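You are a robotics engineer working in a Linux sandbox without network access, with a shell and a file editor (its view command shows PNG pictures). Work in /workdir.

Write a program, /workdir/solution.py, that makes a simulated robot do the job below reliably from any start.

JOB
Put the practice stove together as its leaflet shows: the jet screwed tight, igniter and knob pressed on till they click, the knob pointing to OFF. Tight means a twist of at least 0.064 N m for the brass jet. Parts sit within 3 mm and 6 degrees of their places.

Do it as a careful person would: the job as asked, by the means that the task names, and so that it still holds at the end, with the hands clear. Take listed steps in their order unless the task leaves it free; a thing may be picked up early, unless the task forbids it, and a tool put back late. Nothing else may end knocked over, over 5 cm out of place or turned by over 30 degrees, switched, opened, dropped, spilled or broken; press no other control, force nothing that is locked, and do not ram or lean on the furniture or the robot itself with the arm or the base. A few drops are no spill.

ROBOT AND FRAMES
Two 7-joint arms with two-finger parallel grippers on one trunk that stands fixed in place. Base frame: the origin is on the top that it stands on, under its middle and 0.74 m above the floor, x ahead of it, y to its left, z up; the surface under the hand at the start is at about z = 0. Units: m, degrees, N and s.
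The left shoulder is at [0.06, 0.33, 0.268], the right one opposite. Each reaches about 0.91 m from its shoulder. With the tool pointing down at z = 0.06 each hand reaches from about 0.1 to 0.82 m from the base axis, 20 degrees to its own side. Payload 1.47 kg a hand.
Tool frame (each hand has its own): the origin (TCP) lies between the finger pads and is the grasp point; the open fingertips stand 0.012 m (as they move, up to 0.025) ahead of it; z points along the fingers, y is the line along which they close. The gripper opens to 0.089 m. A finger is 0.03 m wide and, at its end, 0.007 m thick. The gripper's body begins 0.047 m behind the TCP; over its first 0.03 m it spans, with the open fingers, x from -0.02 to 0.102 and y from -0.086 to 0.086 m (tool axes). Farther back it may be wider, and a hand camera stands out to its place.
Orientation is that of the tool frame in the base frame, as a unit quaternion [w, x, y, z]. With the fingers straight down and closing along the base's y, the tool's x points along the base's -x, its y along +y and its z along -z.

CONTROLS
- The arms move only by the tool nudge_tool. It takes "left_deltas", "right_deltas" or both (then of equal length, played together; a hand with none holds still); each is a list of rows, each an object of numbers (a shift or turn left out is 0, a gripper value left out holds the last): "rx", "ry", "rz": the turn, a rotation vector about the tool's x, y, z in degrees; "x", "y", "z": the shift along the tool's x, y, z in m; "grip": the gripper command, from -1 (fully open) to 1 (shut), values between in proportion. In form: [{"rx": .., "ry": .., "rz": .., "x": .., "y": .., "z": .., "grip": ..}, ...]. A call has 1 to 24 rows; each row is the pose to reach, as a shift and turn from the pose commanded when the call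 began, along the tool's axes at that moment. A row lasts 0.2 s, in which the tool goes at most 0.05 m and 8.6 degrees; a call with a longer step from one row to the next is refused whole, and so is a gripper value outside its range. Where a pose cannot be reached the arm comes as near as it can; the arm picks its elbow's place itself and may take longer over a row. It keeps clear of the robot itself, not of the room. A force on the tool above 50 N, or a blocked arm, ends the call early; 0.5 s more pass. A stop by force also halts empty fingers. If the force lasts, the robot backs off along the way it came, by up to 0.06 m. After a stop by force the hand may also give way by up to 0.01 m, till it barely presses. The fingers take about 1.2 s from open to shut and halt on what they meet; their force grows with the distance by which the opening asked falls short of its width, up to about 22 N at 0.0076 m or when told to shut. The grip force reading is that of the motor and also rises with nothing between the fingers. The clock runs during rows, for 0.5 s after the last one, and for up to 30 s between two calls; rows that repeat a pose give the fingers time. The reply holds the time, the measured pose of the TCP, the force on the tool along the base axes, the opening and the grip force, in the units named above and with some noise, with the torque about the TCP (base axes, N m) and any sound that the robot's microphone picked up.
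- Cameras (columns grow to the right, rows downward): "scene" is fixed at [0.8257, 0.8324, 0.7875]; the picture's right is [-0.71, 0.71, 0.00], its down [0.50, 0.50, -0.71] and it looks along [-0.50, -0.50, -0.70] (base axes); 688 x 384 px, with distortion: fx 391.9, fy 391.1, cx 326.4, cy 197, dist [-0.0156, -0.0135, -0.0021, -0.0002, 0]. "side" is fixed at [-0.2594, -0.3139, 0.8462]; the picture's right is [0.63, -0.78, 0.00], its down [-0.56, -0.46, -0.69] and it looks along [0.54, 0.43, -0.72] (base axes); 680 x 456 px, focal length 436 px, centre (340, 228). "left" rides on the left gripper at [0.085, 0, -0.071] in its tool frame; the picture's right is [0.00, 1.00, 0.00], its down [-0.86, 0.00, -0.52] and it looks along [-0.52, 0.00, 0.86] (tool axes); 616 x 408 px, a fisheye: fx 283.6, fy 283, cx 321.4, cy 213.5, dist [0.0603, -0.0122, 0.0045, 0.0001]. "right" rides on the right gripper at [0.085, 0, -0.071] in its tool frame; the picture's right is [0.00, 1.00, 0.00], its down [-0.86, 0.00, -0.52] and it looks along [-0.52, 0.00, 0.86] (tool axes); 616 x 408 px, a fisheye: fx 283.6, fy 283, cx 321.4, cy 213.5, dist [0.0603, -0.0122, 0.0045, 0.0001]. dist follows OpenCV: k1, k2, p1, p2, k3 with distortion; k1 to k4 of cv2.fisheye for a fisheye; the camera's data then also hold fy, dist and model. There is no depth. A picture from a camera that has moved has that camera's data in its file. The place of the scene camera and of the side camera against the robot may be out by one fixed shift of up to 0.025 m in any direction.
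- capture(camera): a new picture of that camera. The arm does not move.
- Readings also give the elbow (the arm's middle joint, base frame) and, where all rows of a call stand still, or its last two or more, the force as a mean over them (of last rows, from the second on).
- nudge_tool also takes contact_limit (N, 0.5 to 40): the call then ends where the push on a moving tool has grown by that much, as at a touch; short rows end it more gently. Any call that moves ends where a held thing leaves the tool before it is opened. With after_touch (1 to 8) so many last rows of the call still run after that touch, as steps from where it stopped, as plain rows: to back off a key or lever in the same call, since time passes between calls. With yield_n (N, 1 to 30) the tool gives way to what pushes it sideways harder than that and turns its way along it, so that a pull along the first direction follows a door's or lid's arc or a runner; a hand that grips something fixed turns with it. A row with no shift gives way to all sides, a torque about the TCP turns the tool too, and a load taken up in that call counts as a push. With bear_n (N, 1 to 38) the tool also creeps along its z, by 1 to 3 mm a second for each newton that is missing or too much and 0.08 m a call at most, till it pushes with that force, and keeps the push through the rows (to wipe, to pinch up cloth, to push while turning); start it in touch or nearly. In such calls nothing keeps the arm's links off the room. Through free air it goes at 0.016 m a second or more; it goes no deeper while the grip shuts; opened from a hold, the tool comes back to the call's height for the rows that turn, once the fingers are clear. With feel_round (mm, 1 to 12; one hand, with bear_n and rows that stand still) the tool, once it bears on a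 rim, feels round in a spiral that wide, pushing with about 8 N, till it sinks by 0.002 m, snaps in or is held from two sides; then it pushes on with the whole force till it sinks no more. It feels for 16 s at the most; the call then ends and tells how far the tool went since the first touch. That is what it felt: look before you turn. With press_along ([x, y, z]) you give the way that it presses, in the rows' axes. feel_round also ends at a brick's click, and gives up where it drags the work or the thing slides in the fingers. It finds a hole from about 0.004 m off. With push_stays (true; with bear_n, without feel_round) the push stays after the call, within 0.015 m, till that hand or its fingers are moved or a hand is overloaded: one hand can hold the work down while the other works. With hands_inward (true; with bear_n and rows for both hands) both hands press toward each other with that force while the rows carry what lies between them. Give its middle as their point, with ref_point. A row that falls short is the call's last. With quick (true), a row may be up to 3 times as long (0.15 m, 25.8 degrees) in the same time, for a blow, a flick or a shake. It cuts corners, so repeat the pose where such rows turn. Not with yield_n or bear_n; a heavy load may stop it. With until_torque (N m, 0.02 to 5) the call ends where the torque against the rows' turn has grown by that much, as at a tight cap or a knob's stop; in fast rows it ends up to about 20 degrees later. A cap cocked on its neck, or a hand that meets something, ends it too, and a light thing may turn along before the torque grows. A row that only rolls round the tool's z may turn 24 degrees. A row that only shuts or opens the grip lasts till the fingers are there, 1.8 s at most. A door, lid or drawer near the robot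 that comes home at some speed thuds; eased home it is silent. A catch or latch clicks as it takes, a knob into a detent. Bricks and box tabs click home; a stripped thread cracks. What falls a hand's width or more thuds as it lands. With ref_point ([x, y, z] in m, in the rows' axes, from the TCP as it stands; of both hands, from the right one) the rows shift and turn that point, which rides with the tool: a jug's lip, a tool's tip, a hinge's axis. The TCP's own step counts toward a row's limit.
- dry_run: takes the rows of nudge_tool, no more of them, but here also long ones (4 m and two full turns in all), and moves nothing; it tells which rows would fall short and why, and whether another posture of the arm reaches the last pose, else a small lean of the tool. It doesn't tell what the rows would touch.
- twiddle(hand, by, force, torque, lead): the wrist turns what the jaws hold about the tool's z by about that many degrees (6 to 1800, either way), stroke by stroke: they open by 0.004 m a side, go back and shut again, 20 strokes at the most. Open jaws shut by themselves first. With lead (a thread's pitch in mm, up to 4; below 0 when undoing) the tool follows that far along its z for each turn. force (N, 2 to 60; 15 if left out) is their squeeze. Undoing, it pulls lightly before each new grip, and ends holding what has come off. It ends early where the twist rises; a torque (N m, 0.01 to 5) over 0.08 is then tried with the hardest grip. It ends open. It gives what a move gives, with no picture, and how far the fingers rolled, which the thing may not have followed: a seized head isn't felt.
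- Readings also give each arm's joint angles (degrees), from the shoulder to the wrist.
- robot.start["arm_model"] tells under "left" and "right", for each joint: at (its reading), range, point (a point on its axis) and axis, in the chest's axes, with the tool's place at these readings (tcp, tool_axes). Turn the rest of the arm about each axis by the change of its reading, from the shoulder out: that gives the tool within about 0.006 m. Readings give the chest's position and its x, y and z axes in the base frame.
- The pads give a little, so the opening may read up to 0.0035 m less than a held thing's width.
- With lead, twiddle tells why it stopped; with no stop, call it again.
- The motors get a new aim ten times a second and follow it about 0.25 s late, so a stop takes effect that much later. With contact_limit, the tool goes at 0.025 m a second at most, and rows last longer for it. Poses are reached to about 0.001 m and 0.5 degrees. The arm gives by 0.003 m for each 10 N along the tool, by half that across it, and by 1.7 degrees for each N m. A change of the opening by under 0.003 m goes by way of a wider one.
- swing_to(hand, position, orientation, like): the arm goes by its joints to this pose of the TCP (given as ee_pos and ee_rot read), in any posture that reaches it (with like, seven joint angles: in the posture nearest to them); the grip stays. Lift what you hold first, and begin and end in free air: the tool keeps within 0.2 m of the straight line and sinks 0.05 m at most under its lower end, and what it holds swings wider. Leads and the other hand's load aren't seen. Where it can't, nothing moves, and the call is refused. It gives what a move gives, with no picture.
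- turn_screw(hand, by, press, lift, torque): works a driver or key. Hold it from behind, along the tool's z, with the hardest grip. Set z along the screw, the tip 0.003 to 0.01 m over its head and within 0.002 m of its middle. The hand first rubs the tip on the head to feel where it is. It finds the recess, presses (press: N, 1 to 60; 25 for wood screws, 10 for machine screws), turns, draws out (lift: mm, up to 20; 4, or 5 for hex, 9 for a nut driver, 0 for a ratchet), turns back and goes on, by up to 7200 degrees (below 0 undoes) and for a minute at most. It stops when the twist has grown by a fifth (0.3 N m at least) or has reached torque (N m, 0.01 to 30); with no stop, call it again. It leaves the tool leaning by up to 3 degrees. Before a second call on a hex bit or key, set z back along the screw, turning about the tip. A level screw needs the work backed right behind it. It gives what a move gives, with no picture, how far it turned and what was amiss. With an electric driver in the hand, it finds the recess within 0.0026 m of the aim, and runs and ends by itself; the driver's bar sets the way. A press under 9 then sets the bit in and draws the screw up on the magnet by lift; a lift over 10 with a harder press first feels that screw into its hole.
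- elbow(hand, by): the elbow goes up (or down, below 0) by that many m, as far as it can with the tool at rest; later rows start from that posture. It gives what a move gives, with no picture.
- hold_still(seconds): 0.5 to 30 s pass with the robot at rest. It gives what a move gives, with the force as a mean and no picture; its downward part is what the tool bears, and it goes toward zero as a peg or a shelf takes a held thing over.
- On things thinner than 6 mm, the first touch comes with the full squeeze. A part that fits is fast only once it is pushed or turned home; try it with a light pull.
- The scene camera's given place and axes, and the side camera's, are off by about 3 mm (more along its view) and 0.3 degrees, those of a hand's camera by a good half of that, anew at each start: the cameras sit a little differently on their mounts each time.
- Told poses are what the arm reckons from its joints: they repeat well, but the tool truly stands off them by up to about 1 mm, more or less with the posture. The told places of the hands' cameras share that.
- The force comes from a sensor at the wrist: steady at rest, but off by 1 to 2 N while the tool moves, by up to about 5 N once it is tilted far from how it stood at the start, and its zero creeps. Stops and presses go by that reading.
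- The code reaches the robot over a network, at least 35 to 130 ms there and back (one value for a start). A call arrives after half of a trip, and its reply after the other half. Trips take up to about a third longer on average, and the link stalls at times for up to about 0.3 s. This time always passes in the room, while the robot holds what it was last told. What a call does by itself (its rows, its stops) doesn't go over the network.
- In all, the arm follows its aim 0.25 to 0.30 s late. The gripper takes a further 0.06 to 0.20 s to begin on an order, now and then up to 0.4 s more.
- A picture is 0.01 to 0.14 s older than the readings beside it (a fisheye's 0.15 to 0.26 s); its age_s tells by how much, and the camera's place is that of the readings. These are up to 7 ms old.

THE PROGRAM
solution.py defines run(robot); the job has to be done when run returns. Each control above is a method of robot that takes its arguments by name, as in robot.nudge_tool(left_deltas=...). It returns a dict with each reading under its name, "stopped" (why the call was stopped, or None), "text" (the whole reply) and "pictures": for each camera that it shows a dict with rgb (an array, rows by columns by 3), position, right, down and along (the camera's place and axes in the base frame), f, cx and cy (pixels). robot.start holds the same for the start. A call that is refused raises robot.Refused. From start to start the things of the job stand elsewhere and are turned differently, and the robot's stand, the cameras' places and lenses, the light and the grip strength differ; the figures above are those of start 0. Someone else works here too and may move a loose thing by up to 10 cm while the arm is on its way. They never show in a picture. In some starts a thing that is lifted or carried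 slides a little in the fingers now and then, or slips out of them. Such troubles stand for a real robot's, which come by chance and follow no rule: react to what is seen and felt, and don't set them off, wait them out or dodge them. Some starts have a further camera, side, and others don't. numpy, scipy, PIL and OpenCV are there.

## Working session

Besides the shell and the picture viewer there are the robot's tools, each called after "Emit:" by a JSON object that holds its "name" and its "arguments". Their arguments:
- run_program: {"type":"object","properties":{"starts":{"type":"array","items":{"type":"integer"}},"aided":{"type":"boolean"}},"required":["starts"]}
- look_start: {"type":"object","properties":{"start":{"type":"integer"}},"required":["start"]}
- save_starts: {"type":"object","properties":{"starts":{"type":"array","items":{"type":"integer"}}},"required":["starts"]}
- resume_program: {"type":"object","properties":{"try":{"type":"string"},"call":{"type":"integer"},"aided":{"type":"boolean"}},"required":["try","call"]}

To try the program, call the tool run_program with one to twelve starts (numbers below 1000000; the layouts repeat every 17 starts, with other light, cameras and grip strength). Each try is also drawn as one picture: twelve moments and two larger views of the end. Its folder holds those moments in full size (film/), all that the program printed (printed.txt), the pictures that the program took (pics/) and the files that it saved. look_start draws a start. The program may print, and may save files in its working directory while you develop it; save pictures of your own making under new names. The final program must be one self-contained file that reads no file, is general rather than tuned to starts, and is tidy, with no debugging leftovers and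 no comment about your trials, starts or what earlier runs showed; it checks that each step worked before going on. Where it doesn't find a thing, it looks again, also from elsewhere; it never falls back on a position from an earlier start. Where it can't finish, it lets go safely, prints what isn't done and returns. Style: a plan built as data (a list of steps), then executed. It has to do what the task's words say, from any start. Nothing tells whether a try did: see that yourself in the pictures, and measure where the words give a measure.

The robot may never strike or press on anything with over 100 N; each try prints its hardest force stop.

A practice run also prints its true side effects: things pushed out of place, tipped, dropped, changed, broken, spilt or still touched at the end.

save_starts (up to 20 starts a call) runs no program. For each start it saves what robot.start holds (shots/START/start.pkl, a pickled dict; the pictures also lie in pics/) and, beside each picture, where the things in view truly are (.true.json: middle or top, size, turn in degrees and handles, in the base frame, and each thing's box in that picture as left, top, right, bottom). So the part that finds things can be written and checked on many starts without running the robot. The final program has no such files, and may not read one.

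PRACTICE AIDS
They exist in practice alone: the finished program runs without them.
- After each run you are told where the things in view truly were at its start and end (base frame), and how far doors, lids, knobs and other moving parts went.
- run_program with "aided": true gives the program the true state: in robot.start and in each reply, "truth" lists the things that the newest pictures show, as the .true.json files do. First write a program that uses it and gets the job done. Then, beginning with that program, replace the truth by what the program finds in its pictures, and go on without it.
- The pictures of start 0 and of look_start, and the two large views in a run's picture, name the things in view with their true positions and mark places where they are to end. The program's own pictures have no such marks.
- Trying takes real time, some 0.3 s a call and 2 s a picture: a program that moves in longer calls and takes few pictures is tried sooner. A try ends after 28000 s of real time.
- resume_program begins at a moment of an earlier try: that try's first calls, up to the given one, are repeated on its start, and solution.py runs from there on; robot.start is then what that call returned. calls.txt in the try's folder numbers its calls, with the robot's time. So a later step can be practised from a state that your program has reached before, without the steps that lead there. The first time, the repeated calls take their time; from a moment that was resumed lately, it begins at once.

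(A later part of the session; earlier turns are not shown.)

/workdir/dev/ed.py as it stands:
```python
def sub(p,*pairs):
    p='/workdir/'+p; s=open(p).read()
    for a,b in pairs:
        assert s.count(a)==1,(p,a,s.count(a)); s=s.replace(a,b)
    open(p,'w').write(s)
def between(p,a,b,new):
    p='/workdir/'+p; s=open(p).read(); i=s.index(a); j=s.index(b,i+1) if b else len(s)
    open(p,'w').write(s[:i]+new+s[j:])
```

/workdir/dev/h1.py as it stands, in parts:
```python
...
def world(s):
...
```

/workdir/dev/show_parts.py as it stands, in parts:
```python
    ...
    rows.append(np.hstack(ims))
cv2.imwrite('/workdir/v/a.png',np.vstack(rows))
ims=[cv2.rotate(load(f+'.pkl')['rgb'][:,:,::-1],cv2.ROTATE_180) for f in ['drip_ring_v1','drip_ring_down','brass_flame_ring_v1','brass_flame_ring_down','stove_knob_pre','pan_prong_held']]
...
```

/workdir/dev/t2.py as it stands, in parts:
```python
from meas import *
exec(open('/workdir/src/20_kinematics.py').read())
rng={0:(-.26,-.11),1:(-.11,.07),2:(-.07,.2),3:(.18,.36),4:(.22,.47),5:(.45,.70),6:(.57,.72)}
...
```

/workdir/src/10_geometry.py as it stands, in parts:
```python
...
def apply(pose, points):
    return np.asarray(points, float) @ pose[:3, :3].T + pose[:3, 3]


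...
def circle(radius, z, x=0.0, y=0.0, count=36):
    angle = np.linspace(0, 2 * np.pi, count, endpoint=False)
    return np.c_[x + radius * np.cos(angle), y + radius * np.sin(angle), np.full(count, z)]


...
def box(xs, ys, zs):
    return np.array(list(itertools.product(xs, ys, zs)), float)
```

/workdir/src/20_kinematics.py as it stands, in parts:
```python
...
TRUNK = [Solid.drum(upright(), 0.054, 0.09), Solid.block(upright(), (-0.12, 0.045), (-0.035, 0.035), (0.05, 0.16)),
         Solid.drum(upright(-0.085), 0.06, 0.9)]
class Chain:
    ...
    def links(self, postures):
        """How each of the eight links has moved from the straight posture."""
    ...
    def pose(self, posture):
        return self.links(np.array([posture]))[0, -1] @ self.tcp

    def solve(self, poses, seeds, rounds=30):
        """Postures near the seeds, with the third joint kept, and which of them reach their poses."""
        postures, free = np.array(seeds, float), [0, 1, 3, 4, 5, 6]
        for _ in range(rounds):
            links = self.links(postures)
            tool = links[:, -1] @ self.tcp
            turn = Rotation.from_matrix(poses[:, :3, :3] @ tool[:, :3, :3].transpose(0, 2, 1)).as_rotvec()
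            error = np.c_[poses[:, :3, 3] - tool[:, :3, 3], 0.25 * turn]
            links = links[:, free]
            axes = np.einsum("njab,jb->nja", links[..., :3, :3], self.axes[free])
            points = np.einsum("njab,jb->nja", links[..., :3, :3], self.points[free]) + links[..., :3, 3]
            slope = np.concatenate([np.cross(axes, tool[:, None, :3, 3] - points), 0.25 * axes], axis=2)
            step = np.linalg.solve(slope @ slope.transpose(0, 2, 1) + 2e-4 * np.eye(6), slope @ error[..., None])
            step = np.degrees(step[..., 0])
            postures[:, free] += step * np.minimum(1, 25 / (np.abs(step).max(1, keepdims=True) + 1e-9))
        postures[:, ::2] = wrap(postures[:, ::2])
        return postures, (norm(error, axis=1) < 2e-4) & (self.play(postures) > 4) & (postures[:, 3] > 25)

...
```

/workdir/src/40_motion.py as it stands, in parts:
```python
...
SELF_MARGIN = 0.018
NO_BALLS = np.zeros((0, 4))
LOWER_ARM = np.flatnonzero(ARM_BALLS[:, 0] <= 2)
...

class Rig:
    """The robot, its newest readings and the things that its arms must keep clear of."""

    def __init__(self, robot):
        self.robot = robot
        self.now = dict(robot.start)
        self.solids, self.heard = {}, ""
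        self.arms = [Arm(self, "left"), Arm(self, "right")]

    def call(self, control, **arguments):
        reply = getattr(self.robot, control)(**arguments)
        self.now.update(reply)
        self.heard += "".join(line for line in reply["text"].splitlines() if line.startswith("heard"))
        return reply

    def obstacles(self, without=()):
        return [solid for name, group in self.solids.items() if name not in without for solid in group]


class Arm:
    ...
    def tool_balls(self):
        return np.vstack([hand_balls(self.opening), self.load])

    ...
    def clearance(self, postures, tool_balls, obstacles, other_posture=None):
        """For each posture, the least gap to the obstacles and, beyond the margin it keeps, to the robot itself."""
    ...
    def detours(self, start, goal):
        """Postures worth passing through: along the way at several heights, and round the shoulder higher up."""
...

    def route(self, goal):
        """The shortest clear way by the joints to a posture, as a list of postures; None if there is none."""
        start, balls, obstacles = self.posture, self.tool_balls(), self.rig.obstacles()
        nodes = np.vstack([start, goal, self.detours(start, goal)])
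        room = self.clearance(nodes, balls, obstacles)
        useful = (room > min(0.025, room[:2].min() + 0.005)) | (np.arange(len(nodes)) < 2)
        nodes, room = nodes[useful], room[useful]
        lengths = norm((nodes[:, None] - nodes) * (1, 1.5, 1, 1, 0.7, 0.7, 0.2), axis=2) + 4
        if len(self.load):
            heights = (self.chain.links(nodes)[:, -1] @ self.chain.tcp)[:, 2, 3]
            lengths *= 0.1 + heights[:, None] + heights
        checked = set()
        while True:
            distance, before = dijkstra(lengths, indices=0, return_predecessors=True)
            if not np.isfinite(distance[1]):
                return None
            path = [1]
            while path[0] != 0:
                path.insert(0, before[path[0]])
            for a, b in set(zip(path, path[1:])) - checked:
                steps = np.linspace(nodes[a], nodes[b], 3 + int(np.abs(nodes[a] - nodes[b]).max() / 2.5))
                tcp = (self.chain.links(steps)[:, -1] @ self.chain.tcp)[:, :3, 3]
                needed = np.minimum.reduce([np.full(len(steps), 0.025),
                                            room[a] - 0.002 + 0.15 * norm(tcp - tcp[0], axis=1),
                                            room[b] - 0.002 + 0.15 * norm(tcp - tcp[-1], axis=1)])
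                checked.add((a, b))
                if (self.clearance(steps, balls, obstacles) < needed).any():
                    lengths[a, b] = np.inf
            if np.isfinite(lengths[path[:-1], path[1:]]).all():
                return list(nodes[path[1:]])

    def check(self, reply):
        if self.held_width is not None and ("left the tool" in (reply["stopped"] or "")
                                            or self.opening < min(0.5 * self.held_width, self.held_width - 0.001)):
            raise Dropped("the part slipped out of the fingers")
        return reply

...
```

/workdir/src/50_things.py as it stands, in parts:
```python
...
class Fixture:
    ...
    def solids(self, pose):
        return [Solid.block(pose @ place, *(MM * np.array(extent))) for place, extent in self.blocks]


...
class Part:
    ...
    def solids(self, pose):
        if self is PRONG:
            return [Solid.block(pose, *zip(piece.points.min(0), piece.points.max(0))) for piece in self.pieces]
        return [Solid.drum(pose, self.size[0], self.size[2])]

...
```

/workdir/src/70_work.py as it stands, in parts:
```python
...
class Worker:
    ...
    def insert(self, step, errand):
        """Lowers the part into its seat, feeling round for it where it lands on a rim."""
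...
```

```bash
cd /workdir && cat runs/016_start9/log.txt | cut -c1-220 | head -150; ls v | head -50
```

```text
[36 42s] fixture stove True ['0.67/553'] [321.9 128.8]
[36 42s] fixture leaflet True ['0.54/1186'] [521.   98.4]
[36 42s] fixture prong holder True [] [ 510. -248.]
[50 65s] calibrated right [-1.5 -2.1  0.3] [320.5 129.9] -0.06
[66 89s] calibrated left [ 0.8  1.6 -2.2] [320.6 130.9] 0.10
[66 89s] fixture leaflet True ['0.63/1183'] [519.5 100.5]
[66 89s] ===== igniter real 124
[66 89s]  plan left seat from [309. 274.   0.] q [ 13. -30.   0. 170.   0.  40. -77.] lean 0
[71 109s]  refine 017_igniter_pick False ['0.19/36'] [ 0.5 -5.5  0. ] | truth-est [-1. -1.  0.] tilt 0 vs 0.0
[71 109s] PRINT igniter: it is not where it was
[82 123s]  find True [308. 273.   0.] | truth-est [ 0. -0.  0.] tilt 0 vs 0.0
[82 123s]  plan left seat from [308. 273.   0.] q [ 13. -30.   0. 170.   0.  40. 103.] lean 0
[86 128s]  refine 021_igniter_pick True ['1.00/37'] [-0.  1.  0.] | truth-est [-0.5 -0.5  0. ] tilt 0 vs 0.0
[86 128s]  plan left seat from [308.5 273.5   0. ] q [ 13. -30.   0. 170.   0.  40. 103.] lean 0
[91 135s]  refine 022_igniter_pick True ['0.90/59'] [0.1 0.4 0. ] | truth-est [-0.5 -0.8  0. ] tilt 0 vs 0.0
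[96 140s]  grip 023_igniter_pick ['0.95/19', '0.95/19'] open 12.8 moved in tool [-0.   0.4  0.1] [ 0.2 -0.2 -0. ] | truth-est [ 0.4 -0.2  0.3] tilt 0 vs 0.2
[101 145s]  grip 024_igniter_bring ['1.00/18', '1.00/18'] open 12.8 moved in tool [-0.2  0.2 -0. ] [ 0.  -0.2  0. ] | truth-est [-0.6 -0.8  0.1] tilt 0 vs 0.4
[101 145s]  stove ['0.91/137'] [320.5 130.5] 0.07
[105 151s]     nudge_tool {'contact_limit': 3} stopped in row 10 (left hand): the force on the tool changed by as much as was asked; the commanded pose now lies on the row's lin ['heard: snap']
[105 151s]  insert True [-0.  -0.   0.3]
[114 164s]  stove ['0.94/291'] [320.7 130.6] 0.10
[114 164s] PRINT igniter: 0.9 mm and 0.0 degrees from its place [-0.   0.2  0.9] 1.4634770533766792e-17 0.881578947368421
[114 164s]  inspected ['0.94/291', '0.88/76'] | truth-est [-0.7 -0.7  0. ] tilt 0 vs 0.0
[114 164s] ===== jet real 211
[114 164s]  plan left seat from [135. 196.   0.] q [141. -45. -55. 167. 134. -53.  -8.] lean 0
[122 175s]  refine 027_jet_pick True ['0.69/59', '0.80/59', '0.81/59'] [-0.6 -0.   0. ] | truth-est [0.  0.6 0. ] tilt 0 vs 0.0
[122 175s]  plan left seat from [133.5 197.8   0. ] q [142. -46. -55. 167. 133. -54. -15.] lean 0
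[127 181s]  refine 028_jet_pick True ['0.85/74'] [0.1 0.2 0. ] | truth-est [-0.1  0.4  0. ] tilt 0 vs 0.0
[132 187s]  grip 029_jet_pick ['0.95/43', '0.95/43'] open 13.9 moved in tool [-0.3  0.2  0.1] [ 0.  -0.3 -0. ] | truth-est [-0.   0.8  0.3] tilt 0 vs 0.3
[146 202s]  grip 030_jet_bring ['0.78/45', '0.76/45'] open 13.9 moved in tool [-0.  -0.3  0.1] [-0.1  0.1  0. ] | truth-est [-0.2  0.7  0.5] tilt 0 vs 0.2
[146 202s]  stove ['0.84/132'] [321.  130.1] 0.10
[150 207s]     nudge_tool {'contact_limit': 3} stopped in row 8 (left hand): the force on the tool changed by as much as was asked; the commanded pose now lies on the row's line []
[150 207s]  insert True [0.2 0.1 3.3]
[151 256s]     twiddle {}  ['fingers rolled: 720.0']
[152 292s]     twiddle {} the twist at the wrist rose to the torque asked for ['fingers rolled: 342.0']
[166 313s]  stove ['0.95/318'] [320.7 130.6] 0.07
[166 313s] PRINT jet: 0.1 mm and 0.0 degrees from its place [-0.   0.1  0.1] 0.4530654382909579 0.7333333333333333
[166 313s]  inspected ['0.95/318', '0.73/120', '0.56/120', '0.52/120'] | truth-est [-0.7 -0.6  0. ] tilt 0 vs 0.0
[166 313s] ===== drip ring real 337
[166 313s]  plan left seat from [465. 520.   0.] q [-18.  -3.   0. 146.   0.  37. -48.] lean 0
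[171 320s]  refine 033_drip-ring_pick True ['0.87/480'] [ 0.3 -1.8  0. ] | truth-est [ 0.3 -0.6  0.4] tilt 0 vs 0.0
[171 320s]  plan left seat from [463.7 519.6   0. ] q [-18.  -4.   0. 147.   0.  37. -48.] lean 0
[176 328s]  refine 034_drip-ring_pick True ['0.83/523'] [-0.2 -0.2  0. ] | truth-est [ 0.5 -0.4  0.4] tilt 0 vs 0.0
[181 334s]  grip 035_drip-ring_pick ['0.65/501', '0.58/507'] open 4.4 moved in tool [ 0.1 -0.2  0.7] [-0.6  0.   0.1] | truth-est [-0.1 -0.4  1.3] tilt 0 vs 0.6
[190 342s]  grip 036_drip-ring_bring ['0.87/493', '0.86/495'] open 4.4 moved in tool [-1.2 -0.4  0.9] [-0.6  0.2 -0.4] | truth-est [ 1.3 -1.7  0.7] tilt 0 vs 0.7
[190 342s]  stove ['0.98/84'] [320.4 131.3] 0.17
[194 350s]     nudge_tool {'contact_limit': 3} stopped in row 19 (left hand): the force on the tool changed by as much as was asked; the commanded pose now lies on the row's lin []
[194 350s]  insert True [ 0.6 -0.   0.2]
[203 362s]  stove ['0.97/272'] [320.5 130.9] 0.08
[203 362s] PRINT drip ring: 2.2 mm and 1.9 degrees from its place [-1.7  1.  -1.1] 0.012676385825768832 0.5866425992779783
[203 362s]  inspected ['0.97/272', '0.59/1108'] | truth-est [-0.5 -1.9  0.5] tilt 0 vs 0.0
[203 362s] ===== burner cup real 384
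[203 362s]  plan right seat from [273. 352.   0.] q [73. 65.  0. 37. -0. 78. -2.] lean 0
[211 377s]  refine 039_burner-cup_pick True ['0.92/446'] [2.  3.5 0. ] | truth-est [-0.6 -0.2  0.3] tilt 0 vs 0.0
[211 377s]  plan right seat from [274.3 353.9   0. ] q [73. 67.  0. 34. -0. 80. -4.] lean 0
[216 385s]  refine 040_burner-cup_pick True ['0.76/460'] [ 0.3 -0.1  0. ] | truth-est [-1.  -0.2  0.3] tilt 0 vs 0.0
[221 390s]  grip 041_burner-cup_pick ['0.74/444', '0.74/444'] open 28.1 moved in tool [ 0.1  0.6 -0.5] [-0.2 -0.7  0.1] | truth-est [-0.8 -0.  -0.1] tilt 0 vs 0.8
[229 398s]  grip 042_burner-cup_bring ['0.75/441', '0.76/441'] open 28.1 moved in tool [-0.6 -0.5  0.9] [-0.   0.5 -0. ] | truth-est [-0.5 -0.6  0.9] tilt 1 vs 0.4
[229 398s]  stove ['0.96/138'] [320.5 129.8] -0.05
[233 406s]     nudge_tool {'contact_limit': 3} stopped in row 19 (right hand): the force on the tool changed by as much as was asked; the commanded pose now lies on the row's li []
[233 406s]  insert True [-0.5 -0.1  0.1]
[242 417s]  stove ['0.92/303'] [320.5 130.1] -0.07
[242 417s] PRINT burner cup: 0.5 mm and 0.3 degrees from its place [-0.4  0.1 -0.2] -0.06488665693005624 0.7491638795986622
[242 417s]  inspected ['0.92/303', '0.75/897'] | truth-est [-0.4 -0.1  0.3] tilt 0 vs 0.0
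[242 417s] ===== flame ring real 437
[242 417s]  plan left seat from [165. 484.   0.] q [-11. -60. -55. 171. -51.  65. -49.] lean 0
[250 429s]  refine 045_flame-ring_pick True ['0.93/256'] [-0.9 -0.1  0. ] | truth-est [-0.3 -0.1  0.4] tilt 0 vs 0.0
[250 429s]  plan left seat from [165.3 484.1   0. ] q [-11. -60. -55. 171. -51.  65. -49.] lean 0
[254 435s]  refine 046_flame-ring_pick True ['0.70/295'] [-0.3  0.3  0. ] | truth-est [ 0.  -0.4  0.4] tilt 0 vs 0.0
[259 440s]  grip 047_flame-ring_pick ['0.69/262', '0.68/260'] open 18.9 moved in tool [-0.3 -1.4  1.3] [-0.2 -0.5  0.1] | truth-est [ 0.9 -0.1  1.6] tilt 0 vs 0.5
[265 447s]  grip 048_flame-ring_bring ['0.82/259', '0.82/258'] open 18.9 moved in tool [ 0.3  0.4 -0.9] [ 0.2  1.  -0. ] | truth-est [-0.1 -0.2  0.8] tilt 1 vs 1.0
[265 447s]  stove ['1.00/108'] [320.1 130.6] 0.10
[269 454s]     nudge_tool {'contact_limit': 3} stopped in row 13 (left hand): the force on the tool changed by as much as was asked; the commanded pose now lies on the row's lin []
[270 455s]  insert True [-0.5  1.   1.4]
[279 466s]  stove ['0.97/280'] [320.6 130.8] 0.11
[279 466s] PRINT flame ring: 0.8 mm and 0.4 degrees from its place [-0.3  0.7  0.1] 0.0001306477011304772 0.8260135135135135
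[279 466s]  inspected ['0.97/280', '0.83/592'] | truth-est [-0.6 -0.8  0.4] tilt 0 vs 0.0
[279 466s] ===== flame ring cover real 488
[279 466s]  plan left seat from [  78. -134.    0.] q [ 85.   6.   0. 135.   0.  39.  55.] lean 0
[284 473s]  refine 051_flame-ring-cover_pick True ['0.98/245'] [-2.3 -0.4  0. ] | truth-est [-0.5 -1.4  1.1] tilt 0 vs 0.0
[284 473s]  plan left seat from [  76.5 -132.6    0. ] q [ 86.   6.   0. 135.   0.  39.  56.] lean 0
[289 480s]  refine 052_flame-ring-cover_pick True ['0.85/293'] [-0.5 -0.1  0. ] | truth-est [ 0.  -1.3  1.1] tilt 0 vs 0.0
[294 485s]  grip 053_flame-ring-cover_pick ['0.91/257', '0.91/257'] open 27.2 moved in tool [-0.2  0.  -0.5] [-0.2  0.1  0.1] | truth-est [ 0.2 -0.9  0.7] tilt 0 vs 0.1
[300 491s]  grip 054_flame-ring-cover_bring ['0.86/257', '0.86/257'] open 27.2 moved in tool [ 0.3  0.4 -0. ] [-0.1 -0.2 -0.2] | truth-est [-0.2 -0.4 -0. ] tilt 0 vs 0.3
[300 491s]  stove ['1.00/106'] [320.5 130.5] 0.12
[304 496s]  insert True [-0.2 -0.1  1.8]
[313 507s]  stove ['0.99/278'] [320.5 130.6] 0.09
[313 507s] PRINT flame ring cover: 0.9 mm and 0.3 degrees from its place [-0.4  0.   0.8] 0.0002256652480740872 0.9068541300527241
[313 507s]  inspected ['0.99/278', '0.91/569'] | truth-est [-0.5 -0.6  1.2] tilt 0 vs 0.0
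[313 507s] ===== crown real 531
[313 507s]  plan right seat from [ 381. -170.    0.] q [ 27.  -8.   0. 150.   0.  38. -64.] lean 0
[320 521s]  refine 057_crown_pick True ['0.85/211'] [1.1 1.5 0. ] | truth-est [-0.3 -0.7  0. ] tilt 0 vs 0.0
[320 521s]  plan right seat from [ 379.3 -169.3    0. ] q [ 27.  -9.   0. 150.   0.  38. -63.] lean 0
[325 529s]  refine 058_crown_pick True ['0.73/281'] [-0.3  0.1  0. ] | truth-est [ 0.  -0.8  0. ] tilt 0 vs 0.0
[330 534s]  grip 059_crown_pick ['0.93/213', '0.92/213'] open 39.3 moved in tool [-0.   0.6 -0. ] [-0.1 -1.1 -0. ] | truth-est [-0.2 -1.3  0.1] tilt 0 vs 1.1
[337 543s]  grip 060_crown_bring ['0.78/209', '0.78/209'] open 39.3 moved in tool [-0.5 -0.  -0.4] [-0.1  1.   0. ] | truth-est [-0.7 -1.1  0.2] tilt 1 vs 1.1
[337 543s]  stove ['0.81/128'] [320.4 130.1] -0.05
[341 548s]  insert True [0.3 0.7 0.4]
[350 561s]  stove ['0.96/245'] [320.3 130. ] -0.07
[350 561s] PRINT crown: 0.7 mm and 0.6 degrees from its place [ 0.4 -0.2 -0.5] -0.0005889387547665655 0.839907192575406
[350 561s]  inspected ['0.96/245', '0.84/431'] | truth-est [-0.3  0.   0. ] tilt 0 vs 0.0
[350 561s] ===== crown cap real 601
[350 561s]  plan right seat from [ 303. -284.    0.] q [ 11. -32.   0. 171.   0.  41. 101.] lean 0
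[355 569s]  refine 063_crown-cap_pick True ['1.00/85'] [ 0.1 -0.3  0. ] | truth-est [-0.6 -0.2  0.5] tilt 0 vs 0.0
[355 569s]  plan right seat from [ 302.6 -282.8    0. ] q [ 11. -32.   0. 171.   0.  41. 101.] lean 0
[360 576s]  refine 064_crown-cap_pick True ['0.75/112'] [-0.5  0.1  0. ] | truth-est [-0.  -0.3  0.5] tilt 0 vs 0.0
[365 582s]  grip 065_crown-cap_pick ['1.00/80', '1.00/80'] open 42.8 moved in tool [ 0.1 -0.3 -0.2] [ 0.  -0.1 -0. ] | truth-est [-0.6 -0.9 -0.4] tilt 0 vs 0.3
[372 590s]  grip 066_crown-cap_bring ['0.97/80', '0.97/80'] open 42.8 moved in tool [0.5 0.  0.1] [-0.1  0.1 -0. ] | truth-est [-0.3 -0.5 -0.2] tilt 0 vs 0.1
[372 590s]  stove ['0.99/108'] [320.3 129.9] -0.02
[376 596s]     nudge_tool {'contact_limit': 3} stopped in row 8 (right hand): the force on the tool changed by as much as was asked; the commanded pose now lies on the row's lin []
[376 596s]  insert True [-0.3  0.5 -0.1]
[385 607s]  stove ['0.98/258'] [320.4 129.9] -0.05
[385 607s] PRINT crown cap: 2.2 mm and 6.4 degrees from its place [-0.5 -0.5  2.1] -0.1786945617040481 0.5581395348837209
[385 607s]  inspected ['0.98/258', '0.56/172'] | truth-est [-0.4  0.1  0.5] tilt 0 vs 0.0
[385 607s] ===== pan prong 1 real 676
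[385 607s]  plan right seat from [ 478.8 -320.1    6. ] q [  1.  -2.   0. 133.   0.  49.   7.] lean 0
[390 614s]  refine 069_pan-prong-1_pick True ['0.87/156'] [1.6 0.5 0. ] | truth-est [-2.1 -0.8  1.4] tilt 1 vs 0.0
[390 614s]  plan right seat from [ 483.8 -319.3    6. ] q [  1.  -1.   0. 132.   0.  49.   5.] lean 0
[395 621s]  refine 070_pan-prong-1_pick True ['0.88/203'] [-0.  -0.2  0. ] | truth-est [-2.1 -0.6  1.4] tilt 1 vs 0.0
[400 627s]  grip 071_pan-prong-1_pick ['0.96/94', '0.96/94'] open 10.0 moved in tool [-0.5  0.   0. ] [ 0.  -0.3  0.1] | truth-est [-1.5  0.2  2.3] tilt 2 vs 0.3
[407 636s]  grip 072_pan-prong-1_bring ['0.96/92', '0.96/92'] open 10.0 moved in tool [-1.2 -0.1 -0.4] [-0. -0. -0.] | truth-est [-1.2  0.6  1.4] tilt 1 vs 0.1
[407 636s]  stove ['1.00/69'] [320.5 130.2] -0.03
[411 641s]     nudge_tool {'contact_limit': 3} stopped in row 7 (right hand): the force on the tool changed by as much as was asked; the commanded pose now lies on the row's lin []
[412 660s]     nudge_tool {'bear_n': 5.0, 'feel_round': 5}  ['the right tool went since the first touch: [0.0004, -0.0017, 0.0]']
[413 661s]  insert True [ 0.3  0.4 -1.7]
[422 675s]  stove ['0.81/264'] [320.4 130. ] -0.05
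[422 675s] PRINT pan prong 1: 2.2 mm and 1.7 degrees from its place [ 1.3 -0.2 -1.8] -0.5831321265635376 0.7238493723849372
[422 675s]  inspected ['0.81/264', '0.72/239'] | truth-est [ 0.3 -0.4 -0.6] tilt 2 vs 0.0
[422 675s] ===== pan prong 2 real 834
[422 675s]  plan right seat from [ 484.  -270.4    6. ] q [  8.  -0.   0. 131.   0.  49.  14.] lean 0
[427 682s]  refine 075_pan-prong-2_pick True ['0.92/155'] [ 2.3 -0.2  0. ] | truth-est [-1.  -0.7  1.4] tilt 2 vs 0.0
[427 682s]  plan right seat from [ 486.7 -269.4    6. ] q [  8.   0.   0. 131.   0.  49.  12.] lean 0
[432 689s]  refine 076_pan-prong-2_pick True ['0.89/202'] [ 0.4 -0.1  0. ] | truth-est [-1.4 -0.6  1.4] tilt 2 vs 0.0
[437 694s]  grip 077_pan-prong-2_pick ['0.96/90', '0.96/90'] open 10.0 moved in tool [-0.8 -0.  -0.1] [-0.  -0.5 -0. ] | truth-est [-1.2  0.1  2.2] tilt 2 vs 0.7
[445 706s]  grip 078_pan-prong-2_bring ['0.96/90', '0.96/90'] open 10.0 moved in tool [-0.2 -0.   0.1] [-0.   0.4  0. ] | truth-est [-0.5  0.3  2.2] tilt 1 vs 0.2
[445 706s]  stove ['0.58/69'] [321.1 129.2] -0.74
[449 710s]     nudge_tool {'contact_limit': 3} stopped in row 6 (right hand): the force on the tool changed by as much as was asked; the commanded pose now lies on the row's lin []
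[450 716s]     nudge_tool {'bear_n': 5.0, 'feel_round': 5} stopped in row 2 (right hand): it sank and bears again, or is held from two sides; the commanded pose is now the measured one ['the right tool went since the fir
[450 716s]  insert True [-1.2 -1.5 -1.8]
[459 726s]  stove ['0.85/266'] [320.3 129.9] -0.07
[459 726s] PRINT pan prong 2: 2.9 mm and 2.2 degrees from its place [ 2.4  0.5 -1.5] 0.09977429248957974 0.6385964912280702
[459 726s]  inspected ['0.85/266', '0.64/285'] | truth-est [ 0.4  0.4 -0.6] tilt 3 vs 0.0
[459 726s] ===== pan prong 3 real 926
[459 726s]  plan right seat from [ 489.2 -220.7    6. ] q [ 14.   2.   0. 128.   0.  49.  20.] lean 0
[464 733s]  refine 081_pan-prong-3_pick True ['0.89/154'] [0.9 0.8 0. ] | truth-est [-1.9 -0.4  1.4] tilt 2 vs 0.0
[464 733s]  plan right seat from [ 489.6 -219.5    6. ] q [ 14.   2.   0. 128.   0.  49.  18.] lean 0
[469 739s]  refine 082_pan-prong-3_pick True ['0.87/209'] [ 0.1 -0.   0. ] | truth-est [-2.  -0.3  1.4] tilt 2 vs 0.0
[474 744s]  grip 083_pan-prong-3_pick ['0.93/92', '0.93/92'] open 10.0 moved in tool [-0.7  0.1  0.1] [ 0.  -0.4  0.1] | truth-est [-1.7 -0.4  2. ] tilt 2 vs 0.4
[480 752s]  grip 084_pan-prong-3_bring ['0.93/92', '0.93/92'] open 10.0 moved in tool [-0.4  0.1 -0.2] [ 0.1 -0.5  0.1] | truth-est [-1.4 -0.3  2.4] tilt 1 vs 0.4
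[480 752s]  stove ['0.72/93'] [320.7 129.9] -0.02
a.png
b.png
c.png
side0.png
side1.png
side2.png
sv.png
sv2.png
sv3.png
```

```bash
cat /tmp/h1a.txt | tail -5; cd /workdir/dev && cat > h2.py <<'EOF'
# top-down plot of the layouts
from h1 import *
ims=[]
for s in range(17):
    rig,b,W,log=world(s)
    im=np.full((360,420,3),255,np.uint8); k=330
    def px(p): return (int(230-p[1]*k),int(290-p[0]*k))
    for name,group in list(rig.solids.items())+[('trunk',TRUNK)]:
        for so in group:
            if so.round: cv2.circle(im,px(so.pose[:3,3]),int(so.half[0]*k)+1,(0,0,200),1)
            else:
                c=apply(so.pose,box(*[(-h,h) for h in so.half])); cv2.polylines(im,[cv2.convexHull(np.array([px(p) for p in c]))],True,(90,90,90),1)
        if name not in('stove','leaflet','trunk','prong holder') and 'prong' not in name: cv2.putText(im,name.split()[-1][:4] if 'ring' not in name.split()[-1] else name[:4],px(group[0].pose[:3,3]),0,0.35,(200,0,0),1)
    for a in rig.arms: cv2.circle(im,px(a.chain.shoulder),int(.064*k),(0,150,0),2)
    cv2.putText(im,str(s),(5,15),0,0.5,(0,0,0),1); ims.append(im)
ims+= [ims[0]*0+255]*3
cv2.imwrite('/workdir/v/a.png',np.vstack([np.hstack(ims[i:i+4]) for i in range(0,20,4)]))
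EOF
python3 h2.py
```

```text
1 71s r5/5 |**jet [ -4. 238.]: no carry**|l0/7 |r5/10 |l0/11 |rF15/9 |rF16/12 |r[lean 30 from [ 135. -405.]]15/8 r5/7 |r6/6 |l16/10 |r0/6 |r0/4 |r0/3 
2 25s l[lean 30 from [138. 399.]]10/3 l5/7 |l[lean 30 from [130. 237.]]14/8 l5/4 |**drip ring [560. 471.]: the hand finds no way to it**|r1/5 |l0/6 |r1/4 |r0/8 |r1/7 |r2/5 |r5/7 |r0/5 |r0/3 |rF[lean 45 from [  90. -231.]]10/4 l0/3 
3 23s l5/3 |r[lean 15 from [481. 124.]]14/3 l5/5 |l0/4 |l0/3 |l0/8 |l1/5 |r0/3 |r0/6 |r2/5 |r5/7 |r0/5 |r0/3 |l[lean 15 from [ 193. -307.]]11/4 l0/2 
4 23s lF[lean 15 from [164. 271.]]14/4 l5/2 |lF[lean 15 from [139. 414.]]9/2 l5/6 |l0/6 |l0/4 |l0/8 |l1/5 |rF9/8 |r1/6 |r1/5 |r5/8 |r0/5 |r0/3 |l0/4 
5 16s r22/7 |r1/6 |l0/6 |l0/4 |l0/8 |l1/4 |r0/3 |r1/7 |r2/5 |r5/7 |r0/5 |r0/3 |**knob [124.  12.]: neither hand can get at it**
```

View /workdir/v/a.png

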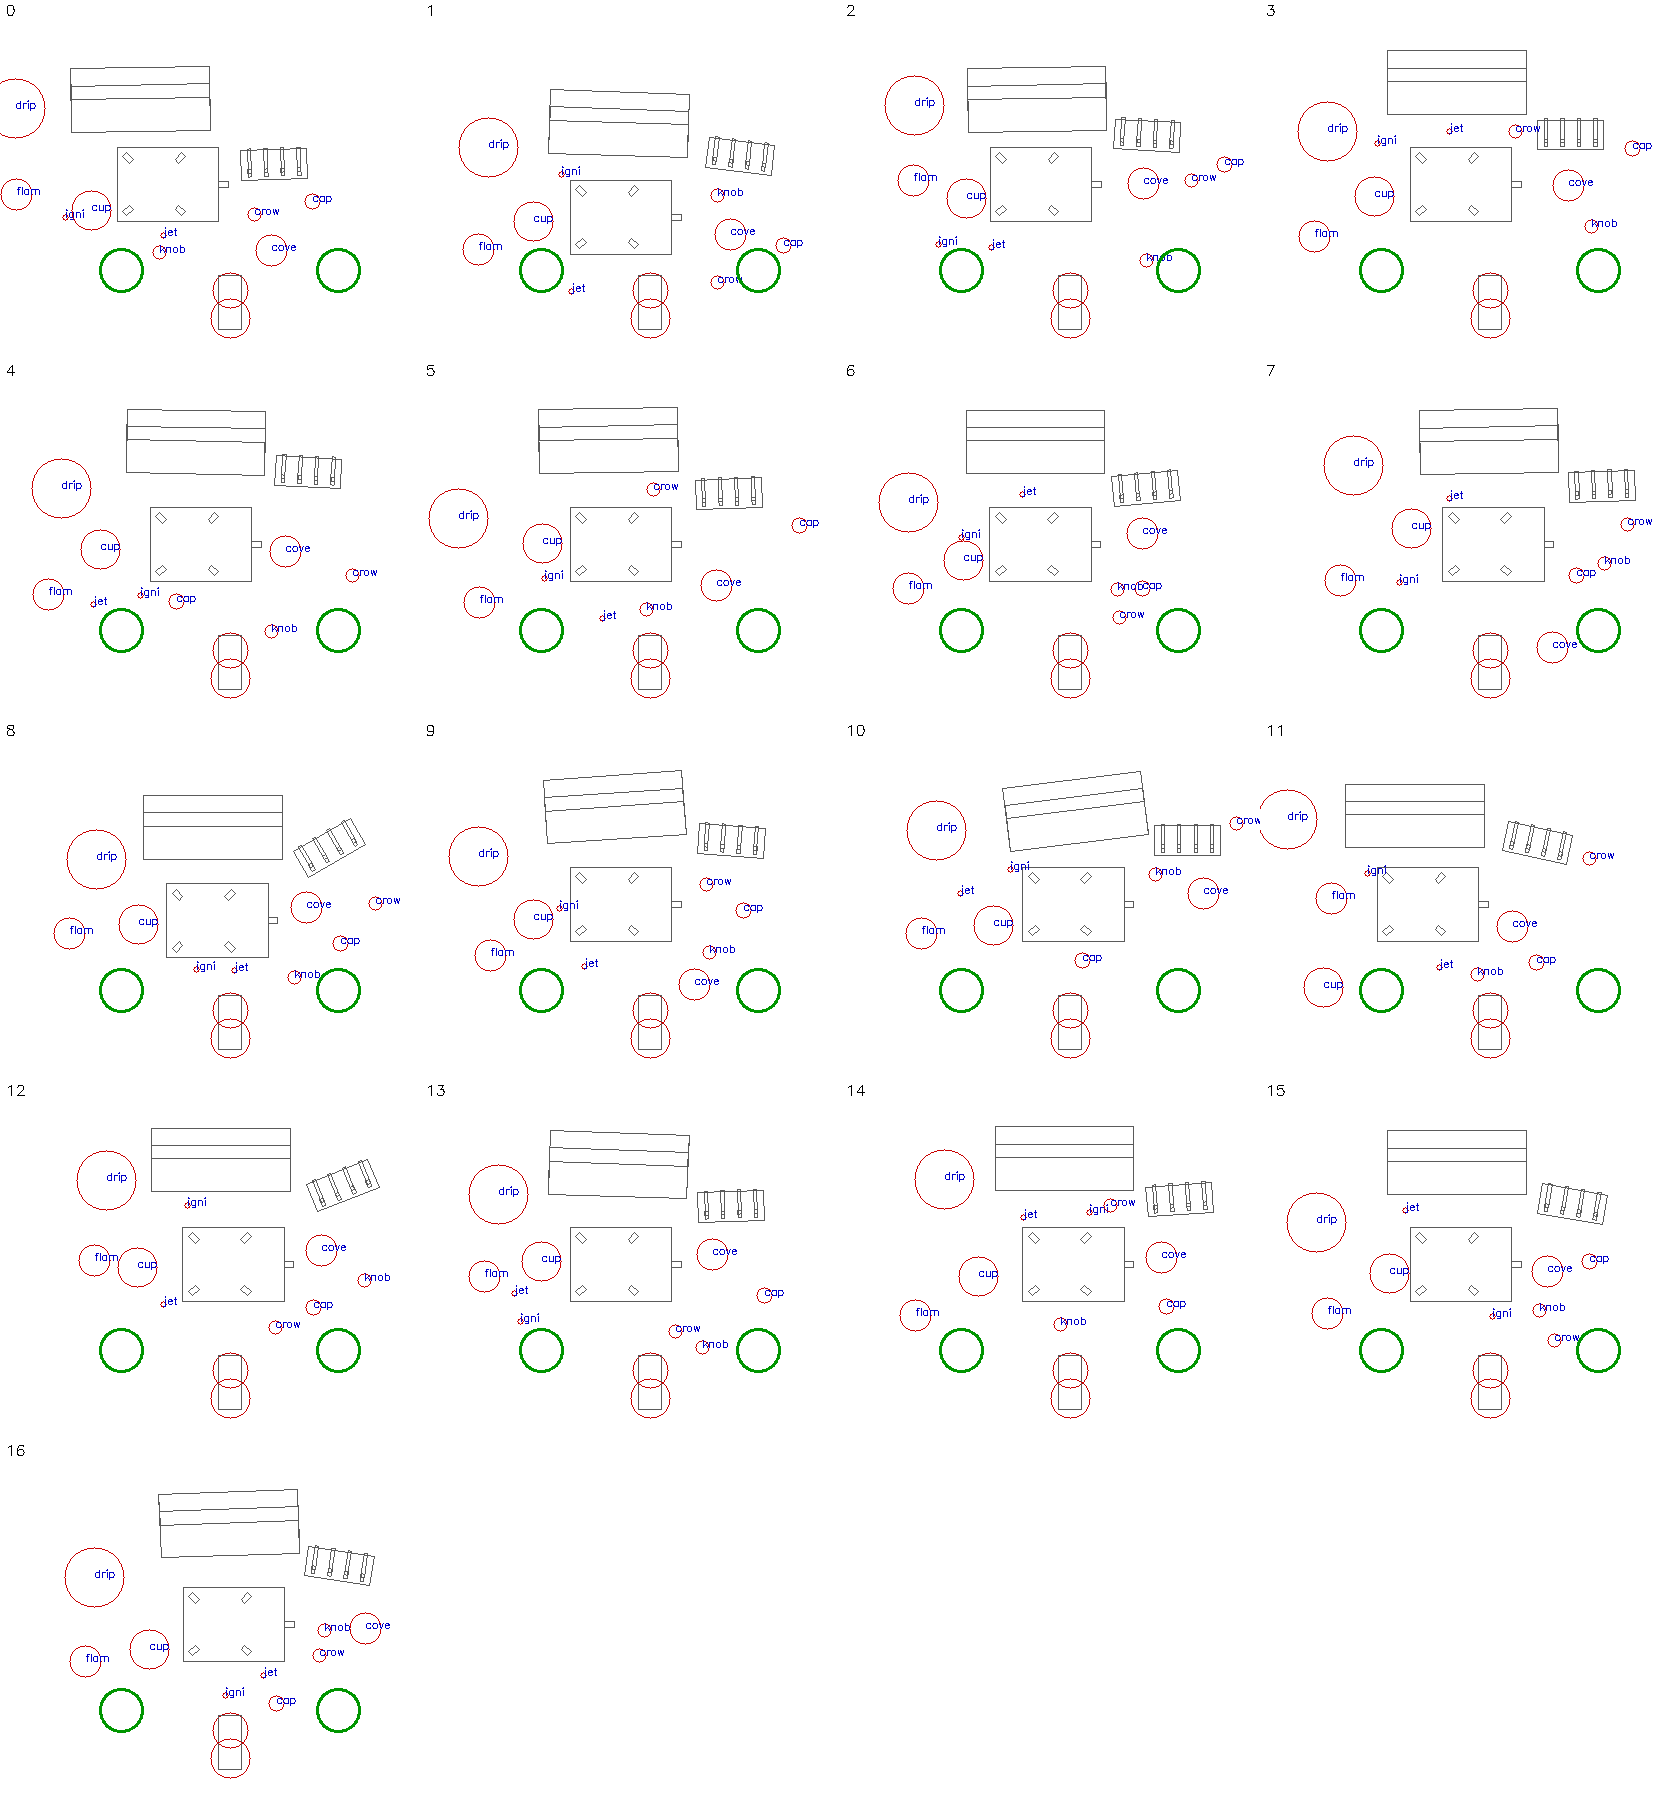

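```bash
cd /workdir && cp -r src /tmp/src_ctx3 && cat > /tmp/e1.py <<'EOF'
import sys; sys.path.insert(0,'/workdir/dev')
from ed import *
between('src/40_motion.py','    def route(self, goal):','    def check(self, reply):','''    def route(self, goal):
        """A short clear way by the joints to a posture, as a list of postures; None if none is found."""
        ends, balls, obstacles = np.array([self.posture, goal]), self.tool_balls(), self.rig.obstacles()
        room = self.clearance(ends, balls, obstacles) - 0.002

        def clear(postures):
            """Close to its ends the way may be as tight as these are."""
            away = norm(self.chain.points_at(postures)[:, None] - self.chain.points_at(ends), axis=2)
            return self.clearance(postures, balls, obstacles) >= np.minimum(margin, (room + slope * away).min(1))

        def passable(first, second):
            return clear(np.linspace(first, second, 3 + int(np.abs(first - second).max() / 2.5))).all()

        nodes = self.detours(*ends)
        for margin, slope, sought in ((0.025, 0.15, False), (0.014, 0.08, False), (0.012, 0.05, True)):
            if sought:
                nodes = grow_together(ends, self.chain.limits + (6, -6), passable)
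            between = np.vstack([ends, nodes[clear(nodes)]]) if len(nodes) else ends
            heights = self.chain.points_at(between)[:, 2] if len(self.load) else np.ones(len(between))
            way = shortest_way(between, 0.05 + heights, passable)
            if way:
                return way
        return None

''')
sub('src/40_motion.py',('''class Rig:
''','''def shortest_way(nodes, tolls, passable):
    """The cheapest chain of passable steps from the first posture to the second."""
    lengths = (norm((nodes[:, None] - nodes) * JOINT_WEIGHTS, axis=2) + 4) * (tolls[:, None] + tolls)
    checked = set()
    while True:
        distance, before = dijkstra(lengths, indices=0, return_predecessors=True)
        if not np.isfinite(distance[1]):
            return None
        path = [1]
        while path[0] != 0:
            path.insert(0, before[path[0]])
        for a, b in set(zip(path, path[1:])) - checked:
            checked.add((a, b))
            if not passable(nodes[a], nodes[b]):
                lengths[a, b] = lengths[b, a] = np.inf
        if np.isfinite(lengths[path[:-1], path[1:]]).all():
            return list(nodes[path[1:]])


def grow_together(ends, limits, passable):
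    """Grows random trees of postures from both ends; returns the branches on which they meet."""
    chance, trees = np.random.default_rng(0), [[[end]] for end in ends]

    def extend(tree, aim, strides):
        branch = tree[np.argmin(norm((np.array([each[-1] for each in tree]) - aim) * JOINT_WEIGHTS, axis=1))]
        for _ in range(strides):
            node = branch[-1] + (aim - branch[-1]) * min(1, 15 / (norm((aim - branch[-1]) * JOINT_WEIGHTS) + 1e-9))
            if np.allclose(branch[-1], aim) or not passable(branch[-1], node):
                break
            branch = branch + [node]
            tree.append(branch)
        return branch

    for _ in range(500):
        trees.sort(key=len)
        middle = ends[0] + chance.uniform() * (ends[1] - ends[0])
        first = extend(trees[0], np.clip(middle + chance.normal(0, 45, 7), *limits.T), 3)
        second = extend(trees[1], first[-1], 40)
        if np.allclose(first[-1], second[-1]):
            return np.array(first + second[:-1])
    return np.zeros((0, 7))


class Rig:
'''),('NO_BALLS = np','JOINT_WEIGHTS = np.array([1, 1.5, 1, 1, 0.7, 0.7, 0.2])\nNO_BALLS = np'))
sub('src/20_kinematics.py',('''    def solve(self, poses''','''    def points_at(self, postures):
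        """Where the TCP is in each of the postures."""
        return (self.links(postures)[:, -1] @ self.tcp)[:, :3, 3]

    def solve(self, poses'''))
EOF
python3 /tmp/e1.py && cd dev && pkill -f h1.py; (timeout 280 python3 h1.py 0 2 > /tmp/h1a.txt 2>&1 &) ; timeout 280 python3 h1.py 1 > /tmp/h1b.txt 2>&1; sleep 5; cat /tmp/h1a.txt /tmp/h1b.txt
```

```text
0 37s l5/6 |lF[lean 0 from [165. 201.]]27/16 l0/6 |l12/8 |l[lean 15 from [240. 419.]]12/1 l0/4 |l0/6 |l0/5 |l0/4 |l1/7 |l3/6 |r2/9 |r1/4 |r0/4 |l[lean 45 from [115. 215.]]40/9 r0/4 
1 39s r5/5 |l[lean 30 from [ -4. 238.]]16/12 l5/6 |l0/7 |r5/10 |l0/11 |rF15/9 |rF16/12 |r[lean 30 from [ 135. -405.]]15/8 r5/7 |r6/6 |l16/10 |r0/6 |r0/4 |r0/3 
```

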